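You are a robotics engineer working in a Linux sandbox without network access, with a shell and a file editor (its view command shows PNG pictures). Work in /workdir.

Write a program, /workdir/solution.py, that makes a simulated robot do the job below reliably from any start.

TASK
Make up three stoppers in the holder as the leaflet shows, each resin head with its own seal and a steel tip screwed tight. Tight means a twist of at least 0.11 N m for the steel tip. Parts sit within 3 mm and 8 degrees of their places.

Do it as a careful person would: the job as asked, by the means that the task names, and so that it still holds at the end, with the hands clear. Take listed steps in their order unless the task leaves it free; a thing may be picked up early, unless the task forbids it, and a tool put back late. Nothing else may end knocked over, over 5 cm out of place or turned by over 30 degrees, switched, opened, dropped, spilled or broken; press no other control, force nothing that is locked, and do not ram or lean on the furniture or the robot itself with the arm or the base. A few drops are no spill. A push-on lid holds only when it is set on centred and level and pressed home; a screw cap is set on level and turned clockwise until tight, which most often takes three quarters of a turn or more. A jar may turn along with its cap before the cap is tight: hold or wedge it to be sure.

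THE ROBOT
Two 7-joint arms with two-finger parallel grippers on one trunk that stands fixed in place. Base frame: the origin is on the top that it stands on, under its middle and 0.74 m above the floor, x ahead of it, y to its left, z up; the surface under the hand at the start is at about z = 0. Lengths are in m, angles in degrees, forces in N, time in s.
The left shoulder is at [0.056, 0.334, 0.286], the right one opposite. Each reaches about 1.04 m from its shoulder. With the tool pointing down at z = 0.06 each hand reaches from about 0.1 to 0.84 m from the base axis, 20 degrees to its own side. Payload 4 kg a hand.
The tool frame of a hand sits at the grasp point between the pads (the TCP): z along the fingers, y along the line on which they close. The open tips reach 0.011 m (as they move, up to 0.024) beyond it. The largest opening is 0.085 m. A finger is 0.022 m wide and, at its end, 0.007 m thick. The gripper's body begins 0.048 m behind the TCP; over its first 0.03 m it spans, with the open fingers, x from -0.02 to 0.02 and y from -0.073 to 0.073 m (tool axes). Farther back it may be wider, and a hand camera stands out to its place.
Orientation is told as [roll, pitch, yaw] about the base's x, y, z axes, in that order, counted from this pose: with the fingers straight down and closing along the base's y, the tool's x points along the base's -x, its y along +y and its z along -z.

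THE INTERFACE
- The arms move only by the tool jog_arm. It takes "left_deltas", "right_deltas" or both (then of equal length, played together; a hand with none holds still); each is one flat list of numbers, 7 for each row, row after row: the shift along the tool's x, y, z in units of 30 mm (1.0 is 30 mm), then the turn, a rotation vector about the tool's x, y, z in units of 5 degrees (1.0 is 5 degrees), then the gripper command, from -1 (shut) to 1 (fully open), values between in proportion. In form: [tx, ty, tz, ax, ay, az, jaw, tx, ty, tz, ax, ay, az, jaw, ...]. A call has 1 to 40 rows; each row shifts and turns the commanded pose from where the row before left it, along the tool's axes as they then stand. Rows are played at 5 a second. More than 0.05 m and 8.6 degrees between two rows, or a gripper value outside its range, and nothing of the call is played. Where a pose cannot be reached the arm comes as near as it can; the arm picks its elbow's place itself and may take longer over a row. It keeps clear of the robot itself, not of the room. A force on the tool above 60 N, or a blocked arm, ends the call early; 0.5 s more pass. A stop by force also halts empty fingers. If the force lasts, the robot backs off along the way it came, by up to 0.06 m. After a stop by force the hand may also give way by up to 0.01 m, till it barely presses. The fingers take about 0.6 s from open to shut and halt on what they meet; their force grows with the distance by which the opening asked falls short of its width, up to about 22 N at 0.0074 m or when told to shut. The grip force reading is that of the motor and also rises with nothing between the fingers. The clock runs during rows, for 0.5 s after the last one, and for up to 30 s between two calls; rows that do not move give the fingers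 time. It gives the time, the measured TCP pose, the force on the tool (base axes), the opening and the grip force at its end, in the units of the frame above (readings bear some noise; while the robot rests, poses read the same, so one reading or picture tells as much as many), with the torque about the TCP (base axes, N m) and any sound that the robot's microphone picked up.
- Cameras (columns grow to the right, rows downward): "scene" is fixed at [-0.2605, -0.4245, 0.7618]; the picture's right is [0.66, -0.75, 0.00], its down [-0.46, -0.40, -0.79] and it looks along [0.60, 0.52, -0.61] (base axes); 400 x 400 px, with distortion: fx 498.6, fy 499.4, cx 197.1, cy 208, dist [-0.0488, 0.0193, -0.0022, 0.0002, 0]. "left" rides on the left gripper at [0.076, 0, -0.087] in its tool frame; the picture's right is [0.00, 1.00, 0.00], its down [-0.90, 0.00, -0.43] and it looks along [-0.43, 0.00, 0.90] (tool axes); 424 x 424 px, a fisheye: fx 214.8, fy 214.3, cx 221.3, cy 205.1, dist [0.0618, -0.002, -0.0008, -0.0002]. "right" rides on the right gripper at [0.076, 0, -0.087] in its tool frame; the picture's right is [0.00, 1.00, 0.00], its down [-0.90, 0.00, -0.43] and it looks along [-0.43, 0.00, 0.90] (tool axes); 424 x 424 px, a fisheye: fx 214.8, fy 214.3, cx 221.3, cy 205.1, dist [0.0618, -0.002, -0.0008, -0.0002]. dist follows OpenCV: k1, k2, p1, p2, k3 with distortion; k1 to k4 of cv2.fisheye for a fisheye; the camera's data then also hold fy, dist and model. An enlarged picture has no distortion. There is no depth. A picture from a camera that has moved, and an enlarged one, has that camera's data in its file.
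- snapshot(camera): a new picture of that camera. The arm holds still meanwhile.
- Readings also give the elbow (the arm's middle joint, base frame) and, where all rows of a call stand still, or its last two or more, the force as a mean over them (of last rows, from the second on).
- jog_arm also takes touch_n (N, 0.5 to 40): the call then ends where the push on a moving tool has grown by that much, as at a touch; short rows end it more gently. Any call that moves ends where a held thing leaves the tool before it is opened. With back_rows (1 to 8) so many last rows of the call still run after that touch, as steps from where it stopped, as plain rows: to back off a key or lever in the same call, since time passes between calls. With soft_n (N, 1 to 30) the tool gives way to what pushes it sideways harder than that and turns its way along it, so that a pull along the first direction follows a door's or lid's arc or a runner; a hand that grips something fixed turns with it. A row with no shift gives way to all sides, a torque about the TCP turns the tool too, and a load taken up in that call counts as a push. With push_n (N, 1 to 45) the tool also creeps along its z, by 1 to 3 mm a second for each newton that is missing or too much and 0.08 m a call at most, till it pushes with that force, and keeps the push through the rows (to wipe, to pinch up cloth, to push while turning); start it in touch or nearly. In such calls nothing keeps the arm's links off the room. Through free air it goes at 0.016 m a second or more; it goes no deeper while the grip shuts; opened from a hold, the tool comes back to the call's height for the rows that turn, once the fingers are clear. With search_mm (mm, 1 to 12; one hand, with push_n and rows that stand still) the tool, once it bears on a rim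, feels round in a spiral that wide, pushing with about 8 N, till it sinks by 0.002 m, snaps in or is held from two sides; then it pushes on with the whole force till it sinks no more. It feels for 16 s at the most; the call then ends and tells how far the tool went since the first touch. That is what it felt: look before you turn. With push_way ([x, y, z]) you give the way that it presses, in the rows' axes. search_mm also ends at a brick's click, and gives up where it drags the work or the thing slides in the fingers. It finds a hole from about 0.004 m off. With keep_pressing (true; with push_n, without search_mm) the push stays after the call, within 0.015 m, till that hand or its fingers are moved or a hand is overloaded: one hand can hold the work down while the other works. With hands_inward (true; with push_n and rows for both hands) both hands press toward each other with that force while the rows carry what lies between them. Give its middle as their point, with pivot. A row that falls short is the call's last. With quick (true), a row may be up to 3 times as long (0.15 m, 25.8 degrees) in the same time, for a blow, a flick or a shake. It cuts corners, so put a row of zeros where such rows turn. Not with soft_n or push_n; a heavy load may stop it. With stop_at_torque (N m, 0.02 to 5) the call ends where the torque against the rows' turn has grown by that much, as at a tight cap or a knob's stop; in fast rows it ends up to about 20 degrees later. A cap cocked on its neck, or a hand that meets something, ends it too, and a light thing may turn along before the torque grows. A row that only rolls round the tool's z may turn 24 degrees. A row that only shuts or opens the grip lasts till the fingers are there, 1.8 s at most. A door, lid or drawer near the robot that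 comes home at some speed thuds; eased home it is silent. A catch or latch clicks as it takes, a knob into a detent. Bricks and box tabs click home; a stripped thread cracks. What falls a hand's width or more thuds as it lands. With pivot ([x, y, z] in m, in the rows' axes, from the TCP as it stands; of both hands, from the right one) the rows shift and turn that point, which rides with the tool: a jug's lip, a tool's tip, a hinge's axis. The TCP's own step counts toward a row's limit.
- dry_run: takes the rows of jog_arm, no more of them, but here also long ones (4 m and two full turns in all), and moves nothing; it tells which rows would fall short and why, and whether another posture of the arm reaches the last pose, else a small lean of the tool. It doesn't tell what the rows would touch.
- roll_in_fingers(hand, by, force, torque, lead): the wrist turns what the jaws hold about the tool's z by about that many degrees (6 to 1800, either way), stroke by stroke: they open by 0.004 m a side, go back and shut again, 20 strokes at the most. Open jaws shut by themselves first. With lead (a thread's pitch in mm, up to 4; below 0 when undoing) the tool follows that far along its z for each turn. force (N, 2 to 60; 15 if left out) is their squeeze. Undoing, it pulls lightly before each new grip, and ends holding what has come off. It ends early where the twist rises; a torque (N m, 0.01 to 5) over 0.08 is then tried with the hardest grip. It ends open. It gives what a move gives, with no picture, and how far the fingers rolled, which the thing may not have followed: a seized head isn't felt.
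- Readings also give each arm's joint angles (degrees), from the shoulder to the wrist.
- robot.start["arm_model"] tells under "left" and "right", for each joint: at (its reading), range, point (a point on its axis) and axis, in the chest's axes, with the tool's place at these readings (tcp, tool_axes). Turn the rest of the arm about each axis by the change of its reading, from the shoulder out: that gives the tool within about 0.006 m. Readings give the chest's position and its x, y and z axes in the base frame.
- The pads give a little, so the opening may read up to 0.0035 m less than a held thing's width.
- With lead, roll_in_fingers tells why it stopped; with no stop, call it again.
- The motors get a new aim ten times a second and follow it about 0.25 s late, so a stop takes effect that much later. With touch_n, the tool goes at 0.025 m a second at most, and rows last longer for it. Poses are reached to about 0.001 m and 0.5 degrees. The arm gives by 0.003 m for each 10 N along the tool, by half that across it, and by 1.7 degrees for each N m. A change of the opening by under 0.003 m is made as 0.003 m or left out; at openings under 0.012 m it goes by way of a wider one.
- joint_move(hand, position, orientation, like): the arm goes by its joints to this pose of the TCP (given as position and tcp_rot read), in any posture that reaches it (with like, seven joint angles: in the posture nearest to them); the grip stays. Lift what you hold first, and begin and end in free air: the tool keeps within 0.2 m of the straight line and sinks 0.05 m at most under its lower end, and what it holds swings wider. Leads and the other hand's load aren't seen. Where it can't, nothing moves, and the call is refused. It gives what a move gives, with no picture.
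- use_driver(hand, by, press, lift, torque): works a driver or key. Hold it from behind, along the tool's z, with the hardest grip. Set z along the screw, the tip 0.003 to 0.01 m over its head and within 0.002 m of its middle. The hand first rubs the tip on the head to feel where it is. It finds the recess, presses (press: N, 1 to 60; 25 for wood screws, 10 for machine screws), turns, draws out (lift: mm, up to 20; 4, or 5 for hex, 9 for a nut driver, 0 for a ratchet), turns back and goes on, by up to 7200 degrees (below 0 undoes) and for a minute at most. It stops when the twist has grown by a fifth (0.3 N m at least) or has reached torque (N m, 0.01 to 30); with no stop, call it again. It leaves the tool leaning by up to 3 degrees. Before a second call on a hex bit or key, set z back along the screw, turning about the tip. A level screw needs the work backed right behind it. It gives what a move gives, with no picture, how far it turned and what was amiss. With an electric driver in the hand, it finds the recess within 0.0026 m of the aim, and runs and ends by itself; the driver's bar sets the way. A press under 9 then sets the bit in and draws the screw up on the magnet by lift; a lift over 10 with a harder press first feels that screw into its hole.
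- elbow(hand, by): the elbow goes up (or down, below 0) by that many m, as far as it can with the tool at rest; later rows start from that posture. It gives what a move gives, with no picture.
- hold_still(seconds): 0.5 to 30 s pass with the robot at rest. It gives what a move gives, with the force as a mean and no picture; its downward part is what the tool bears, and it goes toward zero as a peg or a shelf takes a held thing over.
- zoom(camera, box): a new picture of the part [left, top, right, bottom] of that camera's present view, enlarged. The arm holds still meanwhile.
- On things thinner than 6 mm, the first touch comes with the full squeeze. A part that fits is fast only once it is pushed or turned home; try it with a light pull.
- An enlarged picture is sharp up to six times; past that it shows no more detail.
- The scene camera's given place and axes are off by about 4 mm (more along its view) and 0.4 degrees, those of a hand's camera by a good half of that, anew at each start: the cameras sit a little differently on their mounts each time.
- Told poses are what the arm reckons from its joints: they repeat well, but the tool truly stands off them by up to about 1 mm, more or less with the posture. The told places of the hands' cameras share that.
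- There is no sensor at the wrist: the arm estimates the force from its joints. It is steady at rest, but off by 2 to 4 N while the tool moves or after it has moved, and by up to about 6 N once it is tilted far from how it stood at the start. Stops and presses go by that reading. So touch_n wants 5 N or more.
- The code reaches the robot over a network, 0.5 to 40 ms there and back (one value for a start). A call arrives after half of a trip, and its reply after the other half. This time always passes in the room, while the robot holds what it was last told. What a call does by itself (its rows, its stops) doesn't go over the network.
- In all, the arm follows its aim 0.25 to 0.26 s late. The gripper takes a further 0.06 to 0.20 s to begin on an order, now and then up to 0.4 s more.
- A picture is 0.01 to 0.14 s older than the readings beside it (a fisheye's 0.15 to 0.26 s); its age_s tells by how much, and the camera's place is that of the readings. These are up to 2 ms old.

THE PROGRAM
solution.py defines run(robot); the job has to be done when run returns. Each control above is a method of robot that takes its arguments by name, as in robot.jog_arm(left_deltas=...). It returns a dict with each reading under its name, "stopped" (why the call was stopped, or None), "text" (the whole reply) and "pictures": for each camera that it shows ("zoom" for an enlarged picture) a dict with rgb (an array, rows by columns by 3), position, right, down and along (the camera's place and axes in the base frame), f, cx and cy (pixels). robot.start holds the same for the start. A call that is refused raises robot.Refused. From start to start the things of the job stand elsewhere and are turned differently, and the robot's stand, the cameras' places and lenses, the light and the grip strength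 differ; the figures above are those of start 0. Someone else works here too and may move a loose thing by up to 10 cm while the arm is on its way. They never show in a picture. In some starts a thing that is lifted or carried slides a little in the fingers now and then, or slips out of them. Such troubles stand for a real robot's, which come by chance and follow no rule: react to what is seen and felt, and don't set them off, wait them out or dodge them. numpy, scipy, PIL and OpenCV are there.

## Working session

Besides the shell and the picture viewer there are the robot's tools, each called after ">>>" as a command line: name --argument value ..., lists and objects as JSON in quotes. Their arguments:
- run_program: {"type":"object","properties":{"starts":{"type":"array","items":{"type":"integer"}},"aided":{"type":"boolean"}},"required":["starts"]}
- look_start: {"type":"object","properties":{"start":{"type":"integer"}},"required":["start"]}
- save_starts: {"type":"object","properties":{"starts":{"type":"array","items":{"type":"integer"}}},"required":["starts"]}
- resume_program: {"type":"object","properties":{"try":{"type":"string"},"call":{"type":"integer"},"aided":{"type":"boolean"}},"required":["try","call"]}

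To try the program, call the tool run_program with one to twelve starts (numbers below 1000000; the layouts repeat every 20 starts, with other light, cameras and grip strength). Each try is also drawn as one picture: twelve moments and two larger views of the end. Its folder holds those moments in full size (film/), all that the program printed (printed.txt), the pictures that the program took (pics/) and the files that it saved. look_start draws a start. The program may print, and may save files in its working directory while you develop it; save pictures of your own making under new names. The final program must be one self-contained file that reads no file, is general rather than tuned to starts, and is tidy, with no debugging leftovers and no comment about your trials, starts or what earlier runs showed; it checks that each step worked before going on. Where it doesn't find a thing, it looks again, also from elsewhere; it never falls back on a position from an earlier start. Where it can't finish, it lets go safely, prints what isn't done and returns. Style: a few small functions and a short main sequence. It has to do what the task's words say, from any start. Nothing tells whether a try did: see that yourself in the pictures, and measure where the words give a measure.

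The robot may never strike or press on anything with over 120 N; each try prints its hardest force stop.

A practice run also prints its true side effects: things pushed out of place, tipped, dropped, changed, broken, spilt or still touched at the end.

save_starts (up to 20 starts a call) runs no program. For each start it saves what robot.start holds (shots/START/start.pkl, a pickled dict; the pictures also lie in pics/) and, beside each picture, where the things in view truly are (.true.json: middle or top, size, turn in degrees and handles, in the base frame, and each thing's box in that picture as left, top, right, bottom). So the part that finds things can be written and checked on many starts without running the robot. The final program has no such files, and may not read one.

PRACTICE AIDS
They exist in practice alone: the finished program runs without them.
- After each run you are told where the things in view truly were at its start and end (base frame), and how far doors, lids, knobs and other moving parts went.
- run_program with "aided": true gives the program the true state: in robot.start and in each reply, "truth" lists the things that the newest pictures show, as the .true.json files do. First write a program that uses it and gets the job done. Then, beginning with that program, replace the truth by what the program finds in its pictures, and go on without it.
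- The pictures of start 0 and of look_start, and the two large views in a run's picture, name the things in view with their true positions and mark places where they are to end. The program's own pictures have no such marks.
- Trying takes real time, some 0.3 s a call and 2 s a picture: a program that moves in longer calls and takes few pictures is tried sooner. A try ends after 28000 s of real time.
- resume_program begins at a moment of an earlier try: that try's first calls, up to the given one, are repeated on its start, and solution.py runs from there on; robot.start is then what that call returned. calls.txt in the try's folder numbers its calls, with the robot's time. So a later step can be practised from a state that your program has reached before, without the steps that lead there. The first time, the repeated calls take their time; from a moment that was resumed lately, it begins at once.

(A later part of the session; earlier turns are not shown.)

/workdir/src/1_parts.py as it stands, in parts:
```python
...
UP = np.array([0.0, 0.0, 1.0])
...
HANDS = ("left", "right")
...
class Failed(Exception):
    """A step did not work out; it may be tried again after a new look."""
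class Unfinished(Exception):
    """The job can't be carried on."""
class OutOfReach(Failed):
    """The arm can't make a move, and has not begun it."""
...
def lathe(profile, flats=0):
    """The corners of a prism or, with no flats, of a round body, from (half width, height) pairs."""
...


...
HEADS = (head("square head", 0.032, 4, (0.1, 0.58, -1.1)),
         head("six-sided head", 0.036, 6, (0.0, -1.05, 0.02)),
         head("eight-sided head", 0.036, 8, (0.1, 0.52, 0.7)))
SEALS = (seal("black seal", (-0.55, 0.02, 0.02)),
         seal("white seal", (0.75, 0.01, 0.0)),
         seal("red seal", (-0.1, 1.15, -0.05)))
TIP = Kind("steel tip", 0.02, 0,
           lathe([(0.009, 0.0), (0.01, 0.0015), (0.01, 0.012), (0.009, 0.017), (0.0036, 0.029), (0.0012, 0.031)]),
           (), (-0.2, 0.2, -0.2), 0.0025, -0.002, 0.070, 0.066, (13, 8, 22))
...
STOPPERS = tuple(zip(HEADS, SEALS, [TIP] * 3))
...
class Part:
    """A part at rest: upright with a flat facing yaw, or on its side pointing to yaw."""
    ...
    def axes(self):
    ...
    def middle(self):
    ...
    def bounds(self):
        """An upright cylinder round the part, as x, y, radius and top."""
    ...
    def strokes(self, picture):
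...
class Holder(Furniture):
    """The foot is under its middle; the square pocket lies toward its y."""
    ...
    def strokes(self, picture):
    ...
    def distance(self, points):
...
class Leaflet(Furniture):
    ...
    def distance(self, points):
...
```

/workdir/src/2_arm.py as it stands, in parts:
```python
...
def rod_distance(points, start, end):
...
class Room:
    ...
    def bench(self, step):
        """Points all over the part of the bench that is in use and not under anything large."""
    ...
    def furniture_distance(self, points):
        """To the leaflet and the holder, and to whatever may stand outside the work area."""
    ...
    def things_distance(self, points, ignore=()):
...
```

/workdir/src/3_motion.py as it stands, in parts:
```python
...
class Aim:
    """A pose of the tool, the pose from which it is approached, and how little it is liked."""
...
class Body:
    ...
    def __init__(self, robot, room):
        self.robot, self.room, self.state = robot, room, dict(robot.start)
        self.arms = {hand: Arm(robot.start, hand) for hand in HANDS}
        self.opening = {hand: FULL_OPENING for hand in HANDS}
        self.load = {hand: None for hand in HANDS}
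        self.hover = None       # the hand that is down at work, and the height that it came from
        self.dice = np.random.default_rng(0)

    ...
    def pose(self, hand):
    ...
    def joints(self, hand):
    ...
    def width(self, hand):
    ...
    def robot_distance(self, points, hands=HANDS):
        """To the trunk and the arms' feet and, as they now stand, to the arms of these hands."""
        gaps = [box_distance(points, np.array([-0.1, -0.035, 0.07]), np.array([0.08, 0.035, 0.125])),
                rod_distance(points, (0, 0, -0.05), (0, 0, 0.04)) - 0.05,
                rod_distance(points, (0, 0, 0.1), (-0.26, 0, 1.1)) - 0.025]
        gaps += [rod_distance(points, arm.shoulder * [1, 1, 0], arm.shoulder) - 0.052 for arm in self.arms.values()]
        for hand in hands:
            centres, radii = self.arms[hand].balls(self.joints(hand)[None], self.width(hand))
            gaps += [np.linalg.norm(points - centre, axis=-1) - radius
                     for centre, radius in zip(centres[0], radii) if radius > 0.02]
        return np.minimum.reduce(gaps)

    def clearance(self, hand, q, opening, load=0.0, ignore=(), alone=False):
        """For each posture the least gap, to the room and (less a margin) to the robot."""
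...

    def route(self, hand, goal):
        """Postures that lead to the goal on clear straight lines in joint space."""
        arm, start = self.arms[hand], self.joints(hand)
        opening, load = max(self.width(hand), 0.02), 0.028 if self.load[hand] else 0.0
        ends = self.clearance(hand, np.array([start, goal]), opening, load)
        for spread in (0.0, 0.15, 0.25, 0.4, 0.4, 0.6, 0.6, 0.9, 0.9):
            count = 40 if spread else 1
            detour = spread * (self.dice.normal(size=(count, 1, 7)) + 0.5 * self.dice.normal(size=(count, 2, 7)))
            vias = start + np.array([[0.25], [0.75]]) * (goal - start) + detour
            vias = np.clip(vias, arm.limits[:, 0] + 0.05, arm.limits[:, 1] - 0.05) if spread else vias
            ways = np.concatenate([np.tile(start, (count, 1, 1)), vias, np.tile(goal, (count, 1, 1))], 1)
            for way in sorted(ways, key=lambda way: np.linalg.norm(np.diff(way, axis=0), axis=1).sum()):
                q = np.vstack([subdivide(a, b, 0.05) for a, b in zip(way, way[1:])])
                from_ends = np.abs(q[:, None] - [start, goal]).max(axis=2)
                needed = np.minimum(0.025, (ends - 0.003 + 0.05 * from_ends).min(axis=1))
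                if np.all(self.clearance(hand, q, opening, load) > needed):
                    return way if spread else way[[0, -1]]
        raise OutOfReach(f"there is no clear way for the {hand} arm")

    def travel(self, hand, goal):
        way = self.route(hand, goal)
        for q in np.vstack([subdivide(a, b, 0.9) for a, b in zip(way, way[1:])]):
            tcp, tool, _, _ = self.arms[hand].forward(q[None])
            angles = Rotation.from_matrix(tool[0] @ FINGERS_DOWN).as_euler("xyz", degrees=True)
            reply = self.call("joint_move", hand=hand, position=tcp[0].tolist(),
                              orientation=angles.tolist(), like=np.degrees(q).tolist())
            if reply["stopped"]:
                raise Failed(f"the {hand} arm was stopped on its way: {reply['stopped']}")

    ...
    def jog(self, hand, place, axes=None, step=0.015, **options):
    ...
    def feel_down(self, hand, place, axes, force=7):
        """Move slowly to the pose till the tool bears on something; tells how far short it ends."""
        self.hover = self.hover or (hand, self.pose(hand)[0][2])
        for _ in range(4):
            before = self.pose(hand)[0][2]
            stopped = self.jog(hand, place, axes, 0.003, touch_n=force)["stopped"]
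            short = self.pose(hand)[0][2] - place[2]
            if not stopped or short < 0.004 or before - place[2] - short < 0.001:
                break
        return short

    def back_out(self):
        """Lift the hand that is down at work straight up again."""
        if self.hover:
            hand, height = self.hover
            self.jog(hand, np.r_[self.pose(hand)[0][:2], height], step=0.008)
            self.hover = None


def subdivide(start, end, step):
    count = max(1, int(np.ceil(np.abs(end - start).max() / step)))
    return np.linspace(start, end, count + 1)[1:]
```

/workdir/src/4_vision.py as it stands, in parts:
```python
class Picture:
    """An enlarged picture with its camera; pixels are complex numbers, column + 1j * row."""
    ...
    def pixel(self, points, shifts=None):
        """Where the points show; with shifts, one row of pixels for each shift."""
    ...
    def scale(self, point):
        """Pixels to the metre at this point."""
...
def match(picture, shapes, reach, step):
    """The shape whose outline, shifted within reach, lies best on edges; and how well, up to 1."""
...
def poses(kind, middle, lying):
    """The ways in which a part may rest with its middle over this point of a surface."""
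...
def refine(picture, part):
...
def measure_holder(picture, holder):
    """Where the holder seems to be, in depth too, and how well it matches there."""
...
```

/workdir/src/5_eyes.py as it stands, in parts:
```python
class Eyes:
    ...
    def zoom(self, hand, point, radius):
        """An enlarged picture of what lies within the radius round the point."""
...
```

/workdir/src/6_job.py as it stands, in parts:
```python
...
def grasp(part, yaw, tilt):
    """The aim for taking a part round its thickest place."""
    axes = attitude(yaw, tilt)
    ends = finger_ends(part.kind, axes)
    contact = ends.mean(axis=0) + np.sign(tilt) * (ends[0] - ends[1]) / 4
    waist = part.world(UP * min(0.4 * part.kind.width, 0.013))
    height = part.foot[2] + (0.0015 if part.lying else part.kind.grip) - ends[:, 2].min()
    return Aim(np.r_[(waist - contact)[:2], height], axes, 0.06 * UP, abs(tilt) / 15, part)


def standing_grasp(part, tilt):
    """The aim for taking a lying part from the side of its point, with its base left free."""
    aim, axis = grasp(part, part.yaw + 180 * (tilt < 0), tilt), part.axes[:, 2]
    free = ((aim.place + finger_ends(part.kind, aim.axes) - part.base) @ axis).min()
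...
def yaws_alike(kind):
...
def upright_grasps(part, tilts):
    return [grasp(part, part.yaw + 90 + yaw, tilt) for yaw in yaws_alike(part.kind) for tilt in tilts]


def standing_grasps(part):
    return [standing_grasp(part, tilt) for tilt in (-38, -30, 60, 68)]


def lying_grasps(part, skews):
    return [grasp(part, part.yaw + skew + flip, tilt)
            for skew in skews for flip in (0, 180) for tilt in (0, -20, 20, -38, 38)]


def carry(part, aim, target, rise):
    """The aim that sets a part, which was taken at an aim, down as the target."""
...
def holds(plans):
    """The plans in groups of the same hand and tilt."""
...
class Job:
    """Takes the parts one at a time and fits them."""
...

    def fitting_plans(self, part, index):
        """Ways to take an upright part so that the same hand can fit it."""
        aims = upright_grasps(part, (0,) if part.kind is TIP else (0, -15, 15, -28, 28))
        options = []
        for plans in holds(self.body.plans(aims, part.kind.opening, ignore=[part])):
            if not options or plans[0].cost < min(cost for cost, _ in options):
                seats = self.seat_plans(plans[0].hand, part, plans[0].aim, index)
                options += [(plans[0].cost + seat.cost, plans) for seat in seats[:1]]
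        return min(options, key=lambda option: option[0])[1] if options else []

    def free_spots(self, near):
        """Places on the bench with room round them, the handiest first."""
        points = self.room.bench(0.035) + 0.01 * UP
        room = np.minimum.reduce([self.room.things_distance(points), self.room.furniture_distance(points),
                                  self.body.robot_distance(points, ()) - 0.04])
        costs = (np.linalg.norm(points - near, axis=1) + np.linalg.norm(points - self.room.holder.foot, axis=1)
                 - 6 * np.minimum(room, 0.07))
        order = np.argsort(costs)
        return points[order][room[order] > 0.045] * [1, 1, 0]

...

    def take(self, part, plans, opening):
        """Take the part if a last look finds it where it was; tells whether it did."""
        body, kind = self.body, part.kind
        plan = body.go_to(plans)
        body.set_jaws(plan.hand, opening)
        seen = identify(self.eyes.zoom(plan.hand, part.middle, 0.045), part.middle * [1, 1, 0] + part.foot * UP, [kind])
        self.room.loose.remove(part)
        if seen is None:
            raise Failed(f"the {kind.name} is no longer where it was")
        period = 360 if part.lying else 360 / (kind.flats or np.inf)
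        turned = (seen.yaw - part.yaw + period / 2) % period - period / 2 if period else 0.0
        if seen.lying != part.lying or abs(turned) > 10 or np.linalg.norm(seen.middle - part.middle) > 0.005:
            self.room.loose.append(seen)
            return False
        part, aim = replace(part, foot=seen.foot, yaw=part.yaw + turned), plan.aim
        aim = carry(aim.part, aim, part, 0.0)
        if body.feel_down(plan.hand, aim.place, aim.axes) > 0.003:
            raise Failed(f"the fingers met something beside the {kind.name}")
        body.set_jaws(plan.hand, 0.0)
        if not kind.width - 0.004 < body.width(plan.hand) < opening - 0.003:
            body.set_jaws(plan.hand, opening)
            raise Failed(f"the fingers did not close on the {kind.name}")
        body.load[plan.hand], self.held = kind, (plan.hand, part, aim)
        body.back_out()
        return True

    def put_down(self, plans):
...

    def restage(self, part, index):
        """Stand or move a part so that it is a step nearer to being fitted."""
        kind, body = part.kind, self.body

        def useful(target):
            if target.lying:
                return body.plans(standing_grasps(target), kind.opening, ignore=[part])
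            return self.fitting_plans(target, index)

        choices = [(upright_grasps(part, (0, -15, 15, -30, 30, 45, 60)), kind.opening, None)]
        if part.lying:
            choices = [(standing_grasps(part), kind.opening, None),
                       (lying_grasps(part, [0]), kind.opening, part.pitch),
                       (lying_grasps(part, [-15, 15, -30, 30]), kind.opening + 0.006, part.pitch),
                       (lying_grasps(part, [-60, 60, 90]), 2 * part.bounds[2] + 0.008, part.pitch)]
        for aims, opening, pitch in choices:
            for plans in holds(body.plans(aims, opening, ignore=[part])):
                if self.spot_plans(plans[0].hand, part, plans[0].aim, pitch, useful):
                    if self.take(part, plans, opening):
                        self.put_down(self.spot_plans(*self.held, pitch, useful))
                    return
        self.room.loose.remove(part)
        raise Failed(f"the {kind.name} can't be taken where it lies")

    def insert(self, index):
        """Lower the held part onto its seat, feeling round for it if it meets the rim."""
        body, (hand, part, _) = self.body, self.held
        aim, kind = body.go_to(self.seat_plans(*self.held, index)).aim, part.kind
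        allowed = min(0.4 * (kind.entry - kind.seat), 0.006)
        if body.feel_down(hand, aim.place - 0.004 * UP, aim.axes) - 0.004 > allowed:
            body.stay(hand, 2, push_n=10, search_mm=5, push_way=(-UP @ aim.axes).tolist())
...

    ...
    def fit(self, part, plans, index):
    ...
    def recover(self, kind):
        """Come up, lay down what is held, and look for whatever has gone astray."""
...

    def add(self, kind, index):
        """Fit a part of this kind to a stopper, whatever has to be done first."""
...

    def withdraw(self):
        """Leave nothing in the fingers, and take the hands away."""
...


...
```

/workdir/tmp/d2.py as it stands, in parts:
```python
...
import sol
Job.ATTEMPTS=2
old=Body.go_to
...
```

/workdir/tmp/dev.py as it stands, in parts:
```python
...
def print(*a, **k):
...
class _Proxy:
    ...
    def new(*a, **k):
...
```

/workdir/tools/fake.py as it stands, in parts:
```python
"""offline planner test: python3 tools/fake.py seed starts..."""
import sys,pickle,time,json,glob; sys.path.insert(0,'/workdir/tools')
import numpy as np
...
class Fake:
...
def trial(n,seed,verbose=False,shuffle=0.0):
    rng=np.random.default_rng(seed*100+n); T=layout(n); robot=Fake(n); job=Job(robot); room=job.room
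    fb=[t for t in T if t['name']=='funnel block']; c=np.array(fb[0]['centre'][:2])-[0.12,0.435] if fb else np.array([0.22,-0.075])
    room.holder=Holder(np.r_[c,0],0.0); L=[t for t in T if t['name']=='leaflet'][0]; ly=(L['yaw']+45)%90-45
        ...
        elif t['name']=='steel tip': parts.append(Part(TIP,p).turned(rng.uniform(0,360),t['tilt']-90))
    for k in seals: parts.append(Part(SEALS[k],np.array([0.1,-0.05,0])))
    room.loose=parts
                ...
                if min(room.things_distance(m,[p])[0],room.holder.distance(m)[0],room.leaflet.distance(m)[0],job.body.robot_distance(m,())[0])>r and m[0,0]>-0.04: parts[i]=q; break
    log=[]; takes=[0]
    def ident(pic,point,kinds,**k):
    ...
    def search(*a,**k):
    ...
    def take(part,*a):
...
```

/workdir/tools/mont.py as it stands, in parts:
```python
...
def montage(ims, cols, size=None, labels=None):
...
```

View /workdir/tmp/a.png

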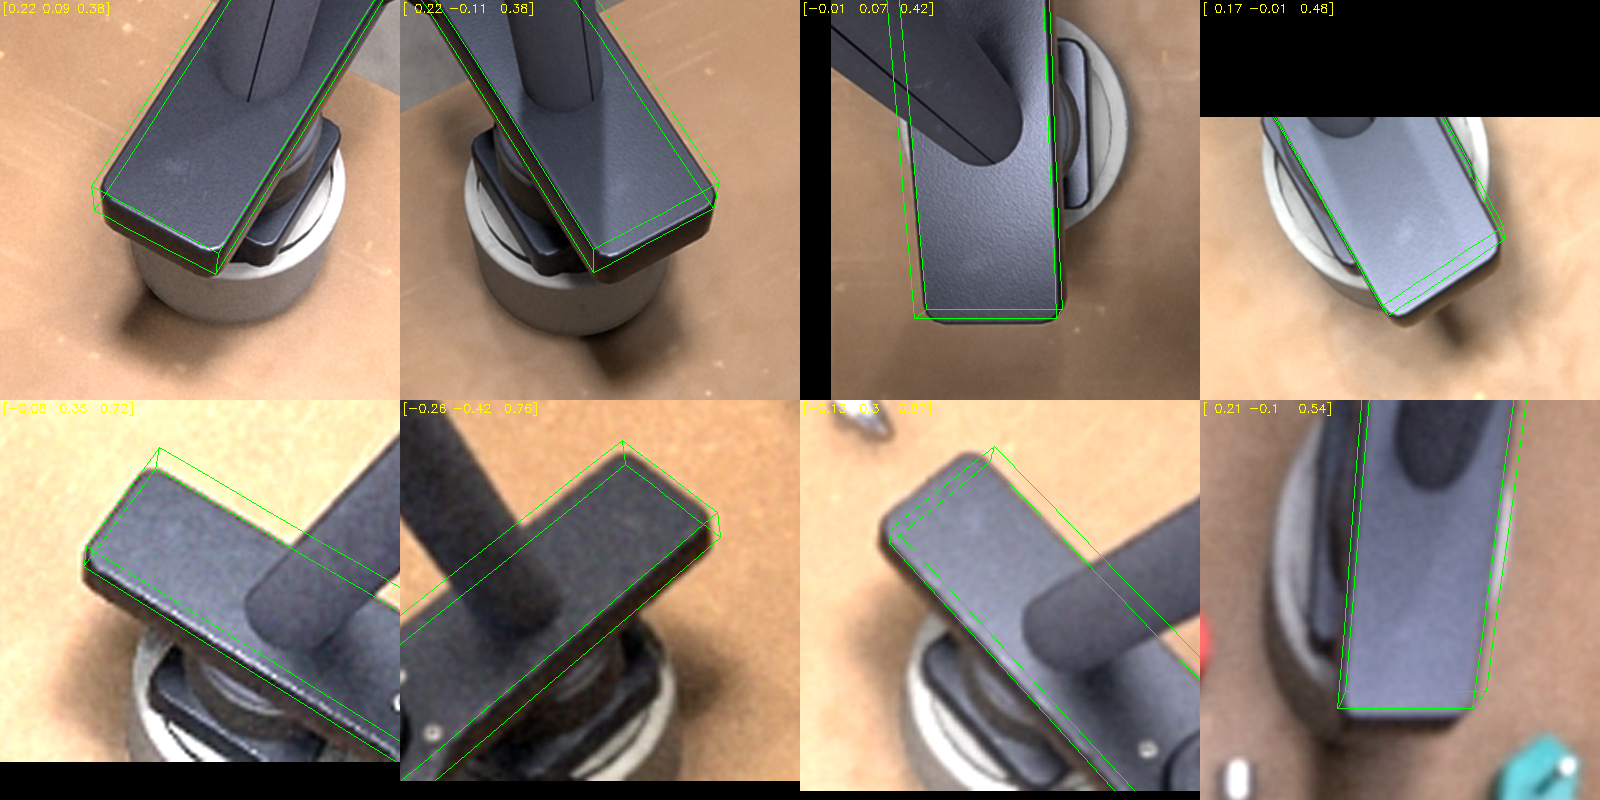

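```bash
cd /workdir && python3 - <<'E'
import re
def sub(path, old, new):
    s=open(path).read(); assert s.count(old)==1,(path,old[:60],s.count(old)); open(path,'w').write(s.replace(old,new))
def between(path,a,b,new):
    s=open(path).read(); i=s.index(a); j=s.index(b,i); open(path,'w').write(s[:i]+new+s[j:])
open('tools/ed.py','w').write('''def sub(path, old, new):
    s=open(path).read(); assert s.count(old)==1,(path,old[:60],s.count(old)); open(path,'w').write(s.replace(old,new))
def between(path,a,b,new):
    s=open(path).read(); i=s.index(a); j=s.index(b,i) if b else len(s); open(path,'w').write(s[:i]+new+s[j:])
P,A,M,V,EY,J=('src/1_parts.py','src/2_arm.py','src/3_motion.py','src/4_vision.py','src/5_eyes.py','src/6_job.py')
''')
M='src/3_motion.py'; J='src/6_job.py'; A='src/2_arm.py'
sub(M,'''np.array([-0.1, -0.035, 0.07]), np.array([0.08, 0.035, 0.125])),
                rod_distance(points, (0, 0, -0.05), (0, 0, 0.04)) - 0.05,
                rod_distance(points, (0, 0, 0.1), (-0.26, 0, 1.1)) - 0.025]''','''np.array([-0.1, -0.028, 0.085]), np.array([0.073, 0.028, 0.11])),
                rod_distance(points, (0, 0, -0.05), (0, 0, 0.045)) - 0.047,
                rod_distance(points, (0, 0, 0.1), (-0.26, 0, 1.1)) - 0.02]''')
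between(M,'    def route(self, hand, goal):','    def travel(self','''    def route(self, hand, goal):
        """Postures that lead to the goal on clear straight lines in joint space."""
        ends, limits = np.array([self.joints(hand), goal]), self.arms[hand].limits + [0.05, -0.05]
        opening, load = max(self.width(hand), 0.02), 0.028 if self.load[hand] else 0.0
        end_gaps = self.clearance(hand, ends, opening, load)

        def advance(start, end):
            q = subdivide(start, end, 0.05)
            needed = (end_gaps - 0.003 + 0.05 * np.abs(q[:, None] - ends).max(axis=2)).min(axis=1)
            return q[np.logical_and.accumulate(self.clearance(hand, q, opening, load) > np.minimum(needed, 0.025))]

        targets = (ends[0] + self.dice.random((300, 1)) * (goal - ends[0])
                   + np.linspace(0.2, 1.2, 300)[:, None] * self.dice.normal(size=(300, 7)))
        way = find_way(*ends, [goal, *np.clip(targets, *limits.T)], advance)
        if way is None:
            raise OutOfReach(f"there is no clear way for the {hand} arm")
        return shorten(shorten(way, advance)[::-1], advance)[::-1]

''')
sub(M,"self.hover = None       # the hand that is down at work, and the height that it came from","self.hover = None       # the hand that is down at work, and the place that it came from")
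sub(M,"self.hover = self.hover or (hand, self.pose(hand)[0][2])","self.hover = self.hover or (hand, self.pose(hand)[0])")
between(M,'    def back_out(self):','def subdivide','''    def back_out(self):
        """Take the hand that is down at work up again, the way that it came."""
        if self.hover:
            self.jog(*self.hover, step=0.008)
            self.hover = None


''')
s=open(M).read().rstrip('\n')+'''


def find_way(start, goal, targets, advance):
    """Grow a tree of clear ways from either end, toward the targets in turn, till the two meet."""
    def grow(tree, target):
        way = min(tree, key=lambda way: np.linalg.norm(way[-1] - target))
        branches = [way + [q] for q in advance(way[-1], target)[::-5]]
        tree += branches
        return branches[0] if branches else way

    trees = [[start]], [[goal]]
    for count, target in enumerate(targets):
        first = grow(trees[count % 2], target)
        second = grow(trees[1 - count % 2], first[-1])
        if np.allclose(first[-1], second[-1]):
            return (first + second[-2::-1])[::-1 if count % 2 else 1]
    return None


def shorten(way, advance):
    """The way with its corners cut wherever the straight line is clear."""
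    if len(way) <= 2:
        return way
    later = [(index, q) for index in range(1, len(way)) for q in subdivide(way[index - 1], way[index], 0.3)]
    for index, q in later[::-1]:
        if index == 1 or len(advance(way[0], q)) == len(subdivide(way[0], q, 0.05)):
            rest = way[index:] if np.allclose(q, way[index]) else [q, *way[index:]]
            return [way[0], *shorten(rest, advance)]


'''
open(M,'w').write(s)
sub(J,'''    return Aim(np.r_[(waist - contact)[:2], height], axes, 0.06 * UP, abs(tilt) / 15, part)''','''    return Aim(np.r_[(waist - contact)[:2], height], axes, 0.06 * UP, abs(tilt) / 15, part)


def slanted(aim):
    """The same aim, approached from the side that the hand leans to."""
    return replace(aim, approach=0.03 * UP - 0.045 * aim.axes[:, 2], cost=aim.cost + 0.5)''')
sub(J,'''    return [grasp(part, part.yaw + 90 + yaw, tilt) for yaw in yaws_alike(part.kind) for tilt in tilts]''','''    aims = [grasp(part, part.yaw + 90 + yaw, tilt) for yaw in yaws_alike(part.kind) for tilt in tilts]
    return aims + [slanted(aim) for aim in aims if aim.cost]''')
sub(J,'''    return [standing_grasp(part, tilt) for tilt in (-38, -30, 60, 68)]''','''    return [standing_grasp(part, tilt) for tilt in (-25 - part.pitch, -22 - part.pitch, 60, 66)]''')
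between(J,'    def free_spots(self, near):','    def take(self','''    def free_spots(self, part):
        """Places on the bench with room round them, well apart, the handiest for this part first."""
        room, points = self.room, self.room.bench(0.03) + 0.01 * UP
        gaps = np.minimum.reduce([room.things_distance(points, [part]), room.furniture_distance(points),
                                  room.leaflet.distance(points) - 0.03, self.body.robot_distance(points, ()) - 0.05])
        costs = sum(np.linalg.norm(points - near, axis=1) for near in (part.foot, room.holder.foot))
        order, spots = np.argsort(costs - 8 * np.minimum(gaps, 0.08)), []
        for point in points[order][gaps[order] > 0.04] * [1, 1, 0]:
            if all(np.linalg.norm(point - spot) > 0.065 for spot in spots):
                spots.append(point)
        return spots[:20]

    def spot_plans(self, hand, part, aim, pitch, index=None):
        """Ways to set a part, held as at the aim, on a free spot; with an index, one that leads on to that stopper."""
        body, kind = self.body, part.kind
        for spot in self.free_spots(part):
            aims = [carry(part, aim, Part(kind, spot, yaw, pitch), 0.06) for yaw in range(0, 360, 20)]
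            plans = body.plans(aims, kind.opening, (hand,), ignore=[part])
            if index is not None and pitch is None:
                plans = [plan for plan in plans[:3] if self.fitting_plans(plan.aim.part, index, [part])]
            elif index is not None:
                aims = [aim for plan in plans for aim in standing_grasps(plan.aim.part)[:1]]
                onward = {plan.aim.part for plan in body.plans(aims, kind.opening, ignore=[part]) if plan.cost < 3}
                plans = [plan for plan in plans if plan.aim.part in onward]
            if plans:
                return plans
        return []

''')
sub(J,'''    def fitting_plans(self, part, index):''','''    def fitting_plans(self, part, index, ignore=()):''')
sub(J,'''holds(self.body.plans(aims, part.kind.opening, ignore=[part])):
            if not options''','''holds(self.body.plans(aims, part.kind.opening, ignore=[part, *ignore])):
            if not options''')
between(J,'    def restage(self','    def insert(self','''    def restage(self, part, index):
        """Stand or move a part so that it is a step nearer to being fitted; tells if there is a way to."""
        kind = part.kind
        if part.lying:
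            choices = [(standing_grasps(part), kind.opening, None),
                       (lying_grasps(part, [0]), kind.opening, part.pitch),
                       (lying_grasps(part, [-15, 15, -30, 30]), kind.opening + 0.006, part.pitch),
                       (lying_grasps(part, [-60, 60, 90]), 2 * part.bounds[2] + 0.008, part.pitch)]
        else:
            choices = [(upright_grasps(part, (0, -15, 15, -30, 30, 45, 60)), kind.opening, None)]
        for aims, opening, pitch in choices:
            for plans in holds(self.body.plans(aims, opening, ignore=[part])):
                if self.spot_plans(plans[0].hand, part, plans[0].aim, pitch, index):
                    if self.take(part, plans, opening):
                        self.put_down(self.spot_plans(*self.held, pitch, index))
                    return True
        return False

''')
between(J,'    def add(self, kind, index):','    def withdraw','''    def advance(self, kind, index):
        """Fit a part of this kind or else make that easier, if need be by moving a neighbour away."""
        loose, pocket = self.room.loose, self.room.holder.pocket(index)
        parts = sorted((part for part in loose if part.kind is kind),
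                       key=lambda part: part.lying + np.linalg.norm(part.foot - pocket))
        for part in parts:
            plans = [] if part.lying else self.fitting_plans(part, index)
            if plans:
                return self.fit(part, plans, index)
            if self.restage(part, index):
                return None
        for other in sorted(loose, key=lambda other: np.linalg.norm(other.middle - parts[0].middle))[1:4]:
            if self.restage(other, [other.kind in kinds for kinds in STOPPERS].index(True)):
                return None
        loose.remove(parts[0])
        raise Failed(f"the {kind.name} can't be taken where it lies")

    def add(self, kind, index):
        """Fit a part of this kind to a stopper, whatever has to be done first."""
        count, trouble = len(self.room.fitted[index]), False
        for _ in range(self.ATTEMPTS):
            try:
                if trouble or not any(part.kind is kind for part in self.room.loose):
                    self.recover(kind)
                trouble = False
                self.advance(kind, index)
            except Failed as failure:
                print(f"Trying again: {failure}.")
                trouble = True
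            if len(self.room.fitted[index]) > count:
                return
        raise Unfinished(f"the {kind.name} could not be fitted")

''')
sub('tools/fake.py','np.array([0.22,-0.075])','np.array([0.22,-0.225])')
sub('tools/fake.py','np.array([0.1,-0.05,0])','np.array([0.02,-0.087,0])')
E
cat > tools/fakeall.sh <<'E'
#!/bin/bash
cd /workdir; export OMP_NUM_THREADS=1 OPENBLAS_NUM_THREADS=1
timeout 570 python3 tools/fake.py $1 0 1 2 3 4 5 6 7 8 9 > tmp/f1.txt 2>&1 & timeout 570 python3 tools/fake.py $1 10 11 12 13 14 15 16 17 18 19 > tmp/f2.txt 2>&1; wait; cut -c1-${W:-260} tmp/f1.txt tmp/f2.txt
E
chmod +x tools/fakeall.sh; V=1 tools/fakeall.sh 0
```

```text
0 0 ok  takes 16 calls 214 short 0 cpu 28 ['steel>L[20, 6]', 'steel>U[20, 6]', 'steel>L[20, 0]', 'Trying again: no posture reaches the place.', 'steel>L[20, 0]', 'Trying again: no posture reaches the place.', 'steel>L[20, 0]', 'steel>U[20, 0]', 'Trying again: 
1 0 ok  takes 15 calls 207 short 0 cpu 16 ['black>U[19, -46]', 'steel>L[10, -16]', 'steel>U[10, -16]', 'steel>L[31, -29]', 'steel>U[31, -29]', 'steel>U[31, -32]']
2 0 BAD takes 10 calls 133 short 0 cpu 9 ['steel>U[28, 5]', 'steel>U[31, -29]', "Trying again: the steel tip can't be taken where it lies.", "Trying again: the steel tip can't be taken where it lies.", "Trying again: the steel tip can't be taken where it lies.
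3 0 ok  takes 18 calls 236 short 0 cpu 22 ['steel>U[41, 3]', 'Trying again: no posture reaches the place.', 'steel>L[20, -3]', 'Trying again: no posture reaches the place.', 'steel>L[20, -3]', 'Trying again: no posture reaches the place.', 'steel>L[20, -3]', '
4 0 ok  takes 15 calls 200 short 0 cpu 10 ['steel>L[31, 1]', 'steel>U[28, 10]', 'steel>L[10, -14]', 'steel>U[10, -14]', 'steel>L[31, -32]', 'steel>U[31, -32]']
5 0 ok  takes 13 calls 197 short 1 cpu 17 ['steel>L[20, -3]', 'steel>U[20, -3]', 'Trying again: no posture reaches the place.', 'steel>U[38, -18]', 'steel>U[26, -18]']
6 0 ok  takes 14 calls 203 short 0 cpu 13 ['steel>U[36, 2]', 'steel>L[30, -34]', 'steel>U[30, -34]', 'steel>L[21, 8]', 'steel>U[21, 8]']
7 0 ok  takes 13 calls 208 short 0 cpu 13 ['steel>U[15, -9]', 'steel>U[15, -15]', 'steel>L[24, 21]', 'steel>U[24, 18]']
8 0 ok  takes 15 calls 231 short 0 cpu 18 ['steel>L[10, -16]', 'steel>U[28, -29]', 'steel>U[10, -16]', 'steel>L[10, -14]', 'Trying again: no posture reaches the place.', 'steel>L[10, -14]', 'steel>U[10, -14]']
9 0 ok  takes 13 calls 186 short 0 cpu 9 ['steel>U[36, -3]', 'steel>U[36, -18]', 'steel>L[33, -24]', 'steel>U[27, -26]']
10 0 ok  takes 12 calls 164 short 0 cpu 9 ['steel>U[38, 4]', 'steel>U[20, -14]', 'steel>U[20, -20]']
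11 0 ok  takes 12 calls 158 short 0 cpu 10 ['steel>U[23, 10]', 'steel>U[20, -14]', 'steel>U[23, -26]']
12 0 ok  takes 14 calls 185 short 0 cpu 9 ['steel>L[41, 2]', 'steel>U[38, 8]', 'steel>U[20, -22]', 'steel>L[29, -34]', 'steel>U[29, -34]']
13 0 ok  takes 12 calls 158 short 0 cpu 7 ['steel>U[20, -22]', 'steel>U[41, -44]', 'steel>U[32, -46]']
14 0 ok  takes 14 calls 193 short 0 cpu 12 ['steel>L[26, 24]', 'steel>U[26, 24]', 'steel>U[29, 26]', 'steel>L[20, -12]', 'steel>U[20, -9]']
15 0 ok  takes 13 calls 207 short 0 cpu 13 ['steel>U[18, 10]', 'steel>U[24, -29]', 'steel>L[42, 13]', 'steel>U[42, 13]']
16 0 ok  takes 14 calls 207 short 0 cpu 9 ['steel>U[20, -14]', 'steel>L[41, -36]', 'steel>L[20, -20]', 'steel>U[20, -20]', 'steel>U[41, -36]']
17 0 ok  takes 14 calls 204 short 2 cpu 8 ['steel>U[36, -28]', 'steel>L[30, -48]', 'steel>U[30, -48]', 'steel>L[33, -48]', 'steel>U[33, -48]']
18 0 ok  takes 13 calls 182 short 0 cpu 10 ['steel>L[36, -12]', 'steel>U[36, -12]', 'steel>U[15, -18]', 'steel>U[30, -42]']
19 0 ok  takes 13 calls 177 short 1 cpu 9 ['steel>L[20, -6]', 'steel>U[20, -6]', 'steel>U[29, -34]', 'steel>U[35, 12]']
```

```bash
cd /workdir && export OMP_NUM_THREADS=1 OPENBLAS_NUM_THREADS=1; sed -i 's/Job.ATTEMPTS=2/Job.ATTEMPTS=4/' tmp/d2.py; (python3 tmp/d2.py 0 3 5 8 | cut -c1-250) & python3 tmp/d1.py 2 | cut -c1-250 > tmp/o.txt; wait; cat tmp/o.txt
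```

```text
  go_to failed; plans 1 [('right', [0.186, 0.007, 0.017], [0.71, -0.6, -0.37], [135.0, 85.0, 68.0, 89.0, -15.0, 80.0, -109.0])]
  now [0.21  0.012 0.087] [64. 46.  0. 89. -2. 75. -3.] [0.034156   0.00584115]
  go_to failed; plans 1 [('right', [0.186, 0.007, 0.017], [0.71, -0.6, -0.37], [135.0, 85.0, 68.0, 89.0, -15.0, 80.0, -109.0])]
  now [0.203 0.014 0.087] [71. 46. -0. 89.  5. 75.  7.] [0.03694241 0.00584115]
0 0 BAD takes 13 calls 166 short 0 cpu 18 ['Trying again: no posture reaches the place.', 'STOP the steel tip could not be fitted']
  go_to failed; plans 1 [('left', [0.186, -0.047, 0.017], [0.71, 0.6, -0.37], [131.0, 86.0, 69.0, 79.0, -14.0, 86.0, -110.0])]
  now [ 0.242 -0.093  0.087] [86. 46. -1. 92. 36. 64. 41.] [0.02611516 0.01636227]
  go_to failed; plans 1 [('left', [0.186, -0.047, 0.017], [0.71, 0.6, -0.37], [131.0, 86.0, 69.0, 79.0, -14.0, 86.0, -110.0])]
  now [ 0.184 -0.048  0.087] [91. 45. -1. 96. 29. 67. 31.] [0.03336099 0.01636227]
  go_to failed; plans 1 [('left', [0.186, -0.047, 0.017], [0.71, 0.6, -0.37], [131.0, 86.0, 69.0, 79.0, -14.0, 86.0, -110.0])]
  now [ 0.184 -0.048  0.087] [91. 45. -1. 96. 29. 67. 31.] [0.03336099 0.01636227]
  go_to failed; plans 1 [('left', [0.186, -0.047, 0.017], [0.71, 0.6, -0.37], [131.0, 86.0, 69.0, 79.0, -14.0, 86.0, -110.0])]
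  now [ 0.184 -0.048  0.087] [91. 45. -1. 96. 29. 67. 31.] [0.03336099 0.01636227]
3 0 BAD takes 12 calls 150 short 0 cpu 13 ['Trying again: no posture reaches the place.', 'STOP the steel tip could not be fitted']
  go_to failed; plans 24 [('left', [0.2, -0.035, 0.026], [0.0, 0.0, -1.0], [69.0, 30.0, -0.0, 115.0, 0.0, 36.0, -94.0])]
  now [ 0.186 -0.047  0.077] [ 131.   86.   69.   79.  -14.   86. -110.] [0.01047179 0.0068976 ]
5 0 ok  takes 13 calls 197 short 1 cpu 19 ['Trying again: no posture reaches the place.']
  go_to failed; plans 2 [('left', [0.082, -0.135, 0.017], [0.93, 0.0, -0.37], [132.0, 66.0, 21.0, 86.0, 40.0, 73.0, -144.0])]
  now [ 0.085 -0.147  0.087] [99. 52. -0. 74. 20. 78. 32.] [0.00018792 0.014081  ]
8 0 ok  takes 15 calls 231 short 0 cpu 19 ['Trying again: no posture reaches the place.']
2 0 BAD takes 10 calls 133 short 0 cpu 8 ["Trying again: the steel tip can't be taken where it lies.", 'STOP the steel tip could not be fitted']
 holder Holder(foot=array([ 0.22 , -0.225,  0.   ]), yaw=0.0) Leaflet(foot=array([ 0.4185, -0.238 ,  0.    ]), yaw=0.0) [3, 3, 2]
```

```bash
cd /workdir && cat > tmp/d3.py <<'E'
import sys; sys.path.insert(0,'tools')
from fake import *
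n=int(sys.argv[1]); Job.ATTEMPTS=3
job=trial(n,int(sys.argv[2]),shuffle=float(sys.argv[3]) if sys.argv[3:] else 0); room,body=job.room,job.body
job.eyes.search()
idx=int(np.argmin([len(f) for f in room.fitted])); print(idx,room.holder,room.leaflet)
for part in room.loose:
    kind=part.kind; print(kind.name,part.middle.round(3),round(part.yaw),part.pitch)
    if kind is not STOPPERS[idx][len(room.fitted[idx])]: continue
    choices = [(standing_grasps(part), kind.opening, None),(lying_grasps(part, [0]), kind.opening, part.pitch),(lying_grasps(part, [-15, 15, -30, 30]), kind.opening + 0.006, part.pitch),(lying_grasps(part, [-60, 60, 90]), 2 * part.bounds[2] + 0.008, part.pitch)] if part.lying else [(upright_grasps(part, (0, -15, 15, -30, 30, 45, 60)), kind.opening, None)]
    for aims,o,pitch in choices:
        print('  ',[(pl[0].hand,pl[0].aim.axes[2,0].round(2),round(pl[0].cost,1),len(job.spot_plans(pl[0].hand,part,pl[0].aim,pitch)),len(job.spot_plans(pl[0].hand,part,pl[0].aim,pitch,idx))) for pl in holds(body.plans(aims,o,ignore=[part]))][:4])
print(np.degrees(body.arms['right'].limits).round().tolist())
E
export OMP_NUM_THREADS=1 OPENBLAS_NUM_THREADS=1; python3 tmp/d3.py 2 0 | cut -c1-300 | sed 's/np.float64//g'
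```

```text
2 0 BAD takes 10 calls 133 short 0 cpu 10 ["Trying again: the steel tip can't be taken where it lies.", 'STOP the steel tip could not be fitted']
2 Holder(foot=array([ 0.22 , -0.225,  0.   ]), yaw=0.0) Leaflet(foot=array([ 0.4185, -0.238 ,  0.    ]), yaw=0.0)
steel tip [ 0.163 -0.291  0.009] 33 13
   []
   []
   []
   []
[[-175.0, 175.0], [-126.0, 126.0], [-175.0, 175.0], [2.0, 145.0], [-175.0, 175.0], [-117.0, 117.0], [-175.0, 175.0]]
```

```bash
cd /workdir && python3 - <<'E'
import sys; sys.path.insert(0,'tools')
from ed import *
sub(M,'''        """To the trunk and the arms' feet and, as they now stand, to the arms of these hands."""
''','''        """To the trunk, the space behind it and the arms' feet and, as they now stand, to these hands' arms."""
        x, y, z = np.moveaxis(points, -1, 0)
''')
sub(M,"rod_distance(points, (0, 0, 0.1), (-0.26, 0, 1.1)) - 0.02]","np.hypot(np.maximum(x + 0.26 * np.maximum(z - 0.1, 0), 0), y) - 0.02]")
sub(J,"for tilt in (0, -20, 20, -38, 38)]","for tilt in (0, -10, 10, -22, 22, -38, 38)]")
between(J,'    def spot_plans(self','    def take(self','''    def spot_plans(self, hand, part, aim, pitch, index=None):
        """Ways to set a part, held as at the aim, on a free spot; with an index, one that leads on to that stopper."""
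        body, kind, found = self.body, part.kind, []
        for rank, spot in enumerate(self.free_spots(part)):
            aims = [carry(part, aim, Part(kind, spot, yaw, pitch), 0.06) for yaw in range(0, 360, 20)]
            plans = body.plans(aims, kind.opening, (hand,), ignore=[part])
            if index is not None and pitch is None:
                plans = [plan for plan in plans[:2] if self.fitting_plans(plan.aim.part, index, [part])]
            elif index is not None:
                aims = [standing_grasps(plan.aim.part)[0] for plan in plans]
                onward = {plan.aim.part: plan.cost for plan in body.plans(aims, kind.opening, ignore=[part])[::-1]}
                plans = [replace(plan, cost=(plan.cost + onward[plan.aim.part]) / 2)
                         for plan in plans if plan.aim.part in onward]
            found = sorted(found + plans, key=lambda plan: plan.cost)
            if found and found[0].cost < 1.3 + 0.1 * rank:
                break
        return found

''')
E
sed -i 's/^    bad=/    if os.environ.get("C"): print(np.round(costs,1).tolist())\n    bad=/; s/^    log=\[\]; takes/    costs=[]; og=job.body.go_to\n    def go(plans):\n        p=og(plans); costs.append(p.cost); return p\n    job.body.go_to=go\n    log=[]; takes/; s/^import sys,pickle/import os,sys,pickle/' tools/fake.py; tools/fakeall.sh 0; tools/fakeall.sh 1
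```

```text
0 0 ok  takes 14 calls 199 short 0 cpu 19 []
1 0 ok  takes 15 calls 202 short 0 cpu 16 []
2 0 ok  takes 13 calls 171 short 0 cpu 12 []
3 0 ok  takes 12 calls 174 short 0 cpu 14 []
4 0 ok  takes 15 calls 226 short 0 cpu 18 []
5 0 ok  takes 13 calls 180 short 1 cpu 12 []
6 0 ok  takes 14 calls 195 short 0 cpu 11 []
7 0 ok  takes 13 calls 197 short 0 cpu 12 []
8 0 ok  takes 14 calls 211 short 0 cpu 12 []
9 0 ok  takes 13 calls 201 short 0 cpu 13 []
10 0 ok  takes 12 calls 165 short 0 cpu 13 []
11 0 ok  takes 12 calls 155 short 0 cpu 12 []
12 0 ok  takes 14 calls 183 short 0 cpu 11 []
13 0 ok  takes 12 calls 158 short 0 cpu 8 []
14 0 ok  takes 14 calls 183 short 0 cpu 12 []
15 0 ok  takes 13 calls 207 short 0 cpu 15 []
16 0 ok  takes 14 calls 206 short 0 cpu 13 []
17 0 ok  takes 14 calls 205 short 2 cpu 9 []
18 0 ok  takes 13 calls 178 short 0 cpu 10 []
19 0 ok  takes 13 calls 182 short 1 cpu 12 []
0 1 ok  takes 12 calls 174 short 0 cpu 13 []
1 1 ok  takes 14 calls 205 short 0 cpu 17 []
2 1 BAD takes 10 calls 142 short 0 cpu 10 ["Trying again: the steel tip can't be taken where it lies.", 'STOP the steel tip could not be fitted']
3 1 ok  takes 13 calls 176 short 0 cpu 12 []
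4 1 ok  takes 14 calls 197 short 0 cpu 11 []
5 1 ok  takes 13 calls 171 short 1 cpu 13 []
6 1 ok  takes 12 calls 177 short 0 cpu 13 []
7 1 ok  takes 13 calls 200 short 0 cpu 13 []
8 1 ok  takes 15 calls 216 short 0 cpu 12 []
9 1 ok  takes 12 calls 183 short 0 cpu 13 []
10 1 ok  takes 14 calls 190 short 0 cpu 12 []
11 1 ok  takes 12 calls 168 short 0 cpu 12 []
12 1 ok  takes 12 calls 162 short 0 cpu 10 []
13 1 ok  takes 12 calls 182 short 0 cpu 10 []
14 1 ok  takes 14 calls 198 short 0 cpu 10 []
15 1 ok  takes 15 calls 209 short 0 cpu 13 []
16 1 ok  takes 14 calls 207 short 0 cpu 14 []
17 1 ok  takes 12 calls 185 short 3 cpu 10 []
18 1 ok  takes 14 calls 195 short 0 cpu 11 []
19 1 ok  takes 13 calls 172 short 1 cpu 11 []
```

```bash
cd /workdir && cat > tmp/u2.py <<'E'
import sys; sys.path.insert(0,'tmp')
from t1 import *
run='runs/013_start9'
F=sorted(glob.glob(run+'/pics/*zoom.png'),key=lambda f:int(f.split('/')[-1].split('_')[0]))
rows,feet=[0.1*np.eye(8)[2:]],[np.zeros(6)]
for i,f in enumerate(F[1:7]):
    pic=Picture(load(f),np.zeros(3)); h,s=measure_holder(pic,Holder(np.array([0.27,-0.023,0]),0.0)); print((h.foot*1000).round(1),round(h.yaw,2),round(s,2))
    rows.append(np.c_[np.eye(3,2),np.kron(np.eye(2)[i//3],-pic.axes.T)]); feet.append(h.foot)
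sol=np.linalg.lstsq(np.vstack(rows),np.concatenate(feet),rcond=None)[0]; print((sol*1000).round(1))
old={'left':np.array([-1.0,0.2,6.7])/1000,'right':np.array([-1.6,-1.3,1.4])/1000}; new=dict(zip(HANDS,sol[2:].reshape(2,3)))
R=json.load(open(run+'/records.json'))
for r in R:
    if 'zoom' in r and 'fixed' not in r:
        d=load(F[r['zoom']]); ax=np.array([d['right'],d['down'],d['along']]); off=ax@(np.array(r['eye'])-d['position'])
        h=min(HANDS,key=lambda h:np.linalg.norm(old[h]-off)); r['eye']=(d['position']+new[h]@ax).tolist(); r['fixed']=1
json.dump(R,open(run+'/records.json','w'))
E
python3 tmp/u2.py; cat > tools/recs.py <<'E'
import sys; sys.path.insert(0,'/workdir/tmp')
from t1 import *
def recs(runs):
    for run in runs:
        F=sorted(glob.glob(run+'/pics/*zoom.png'),key=lambda f:int(f.split('/')[-1].split('_')[0]))
        for r in json.load(open(run+'/records.json')):
            if 'zoom' in r and r['zoom']<len(F): r['file']=F[r['zoom']]; r['run']=run[5:]; r['point']=np.array(r['point']); yield r
def picture(r):
    p=Picture(load(r['file']),np.zeros(3)); p.eye=np.array(r['eye']); return p
def crop(r,pic,c,shapes=(),half=0.028,size=260):
    im=np.clip(cv2.imread(r['file'])*1.5,0,255).astype(np.uint8); p=pic.pixel(np.array(c)[None])[0]; k=size/2/(pic.scale(np.array(c))*half)
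    im=cv2.warpAffine(im,np.float32([[k,0,size/2-p.real*k],[0,k,size/2-p.imag*k]]),(size,size),flags=cv2.INTER_CUBIC)
    for shape,col in zip(shapes,((0,255,0),(0,0,255))):
        for a,b in (pic.pixel(shape.strokes(pic))-p)*k+size/2*(1+1j): cv2.line(im,(int(a.real*16),int(a.imag*16)),(int(b.real*16),int(b.imag*16)),col,1,cv2.LINE_AA,4)
    return im
KINDS={k.name:k for k in (*HEADS,*SEALS,TIP)}
E
cat > tmp/u3.py <<'E'
import sys; sys.path.insert(0,'tools')
from recs import *
ims=[];labs=[]
for r in recs(['runs/013_start9']):
    T=r.get('truth') or []
    if T and T[0]['name']=='steel tip' and T[0]['tilt']<10:
        pic=picture(r); c=np.array(T[0]['centre']); p,s=refine(pic,match(pic,poses(TIP,c*[1,1,0],False),0.014,0.001)[0])
        ims.append(crop(r,pic,c,[p],0.022,300)); labs.append(f"{r['call']} {s:.2f} {((p.middle-c)*1000)[:2].round(1)}")
print(labs[10:])
cv2.imwrite('tmp/a.png',montage(ims[:10],5,None,labs[:10]))
E
python3 tmp/u3.py
```

```text
[268.  -24.2  -0.7] -0.4 0.8
[269.2 -26.5  -1.7] -0.3 0.8
[273.  -24.5  -1.2] -0.3 0.79
[271.  -24.7  -6.2] 0.0 0.83
[268.  -26.5  -5.7] 0.1 0.82
[270.  -27.2  -6.3] 0.2 0.82
[270.1 -25.   -1.2   2.1  -0.6  -1.6   0.7  -6.1]
['796 0.46 [ 0.  -0.5]', '800 0.36 [-0.8 -1. ]', '806 0.48 [ 0.  -0.5]', '810 0.34 [-0.7 -0.2]', '816 0.45 [-0.3 -0.2]', '820 0.35 [-1.  -0.5]', '826 0.47 [ 0.  -0.5]', '830 0.35 [-0.7 -0.3]', '836 0.44 [ 0.  -0.5]', '840 0.36 [-0.7 -0.5]', '846 0.43 [ 0.  -0.5]', '850 0.37 [-0.7 -0.3]', '856 0.45 [ 0.  -0.5]', '860 0.35 [-1.  -0.5]', '866 0.45 [-0.3 -0.5]', '870 0.36 [-0.7 -0.7]', '876 0.46 [ 0.  -0.2]', '880 0.37 [-0.7 -0.7]', '886 0.45 [ 0.  -0.5]', '890 0.34 [-1.  -0.5]']
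```

View /workdir/tmp/a.png

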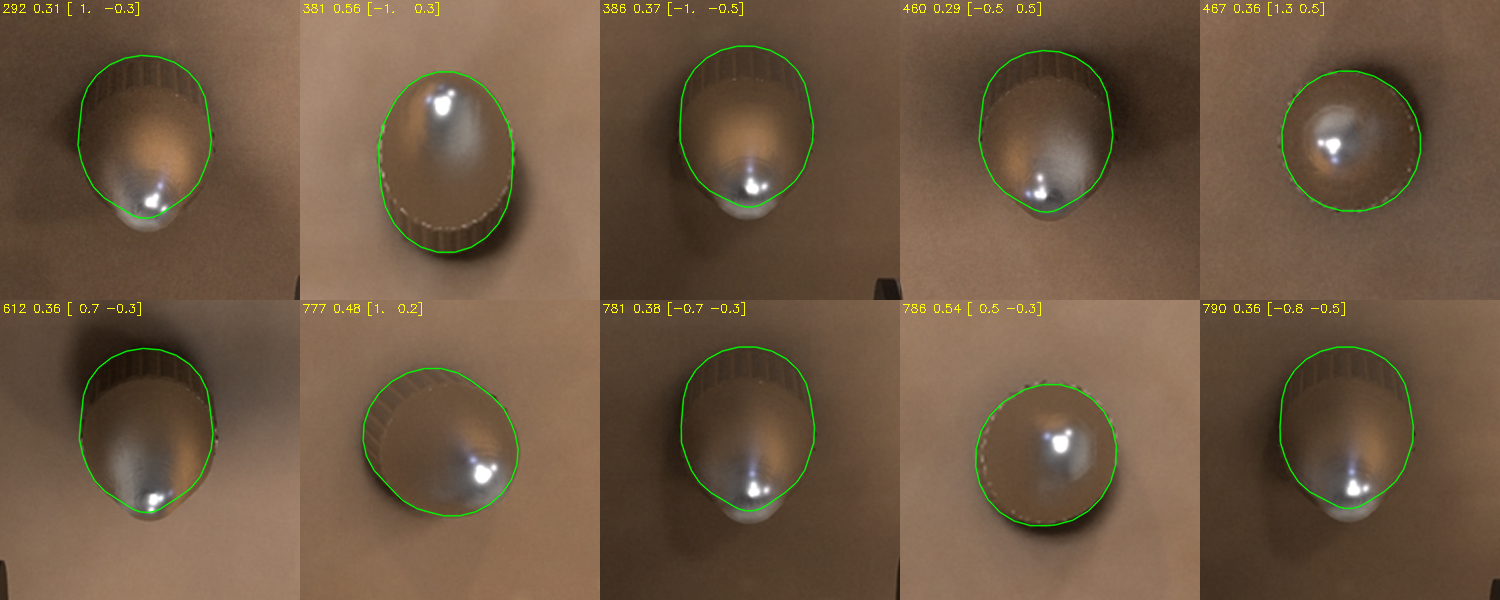

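```bash
cd /workdir && cat > tmp/u4.py <<'E'
import sys; sys.path.insert(0,'tools')
from recs import *
import sol
D=[]
for r in recs(['runs/013_start9']):
    T=r.get('truth') or []
    if T and T[0]['name']=='steel tip' and r['call']<812:
        pic=picture(r); c=np.array(T[0]['centre']); p,s=refine(pic,match(pic,poses(TIP,c*[1,1,0],T[0]['tilt']>10),0.004,0.001)[0]); D.append((pic,p,c,r))
print(len(D),sum(p.lying for _,p,_,_ in D))
def kind(x):
    x=np.array(x)/1000
    return replace(TIP,body=lathe([(x[0],0),(x[1],0.0015),(x[1],x[2]),(x[3],0.018),(x[4],0.023),(x[5],0.028),(x[6],x[7]-0.0015),(x[8],x[7])]))
def ev(x):
    k=kind(x); sol.TIP=k; out=[]
    for pic,p,c,r in D:
        q=replace(p,kind=k); q,s=match(pic,[q],0.002,0.00033); out.append(s)
    out=np.array(out); L=np.array([p.lying for _,p,_,_ in D]); return out[L].mean(),out[~L].mean()
x=[9,10,12,8.6,6.5,4.3,3,31,1.2]; best=sum(ev(x)); print(ev(x))
for step in (0.6,0.6,0.3,0.3,0.15):
    for i in range(9):
        for d in (step,-step):
            y=list(x); y[i]+=d; s=sum(ev(y))
            if s>best: x,best=y,s; break
    print(np.round(x,2),np.round(ev(x),3))
E
python3 tmp/u4.py
```

```text
31 17
(np.float64(0.560830507454935), np.float64(0.4015780265345311))
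[ 9.  10.  11.4  8.6  5.9  4.3  3.  31.   0.6] [0.563 0.404]
[ 9.  10.  11.4  8.6  5.9  4.3  3.  31.   0.6] [0.563 0.404]
[ 9.  10.  11.4  8.9  5.9  4.   3.3 31.   0.3] [0.552 0.425]
[ 8.7 10.  11.4  8.9  5.9  4.   3.3 31.   0.6] [0.554 0.425]
[ 8.7  10.   11.4   8.9   5.9   4.15  3.3  30.85  0.75] [0.555 0.426]
```

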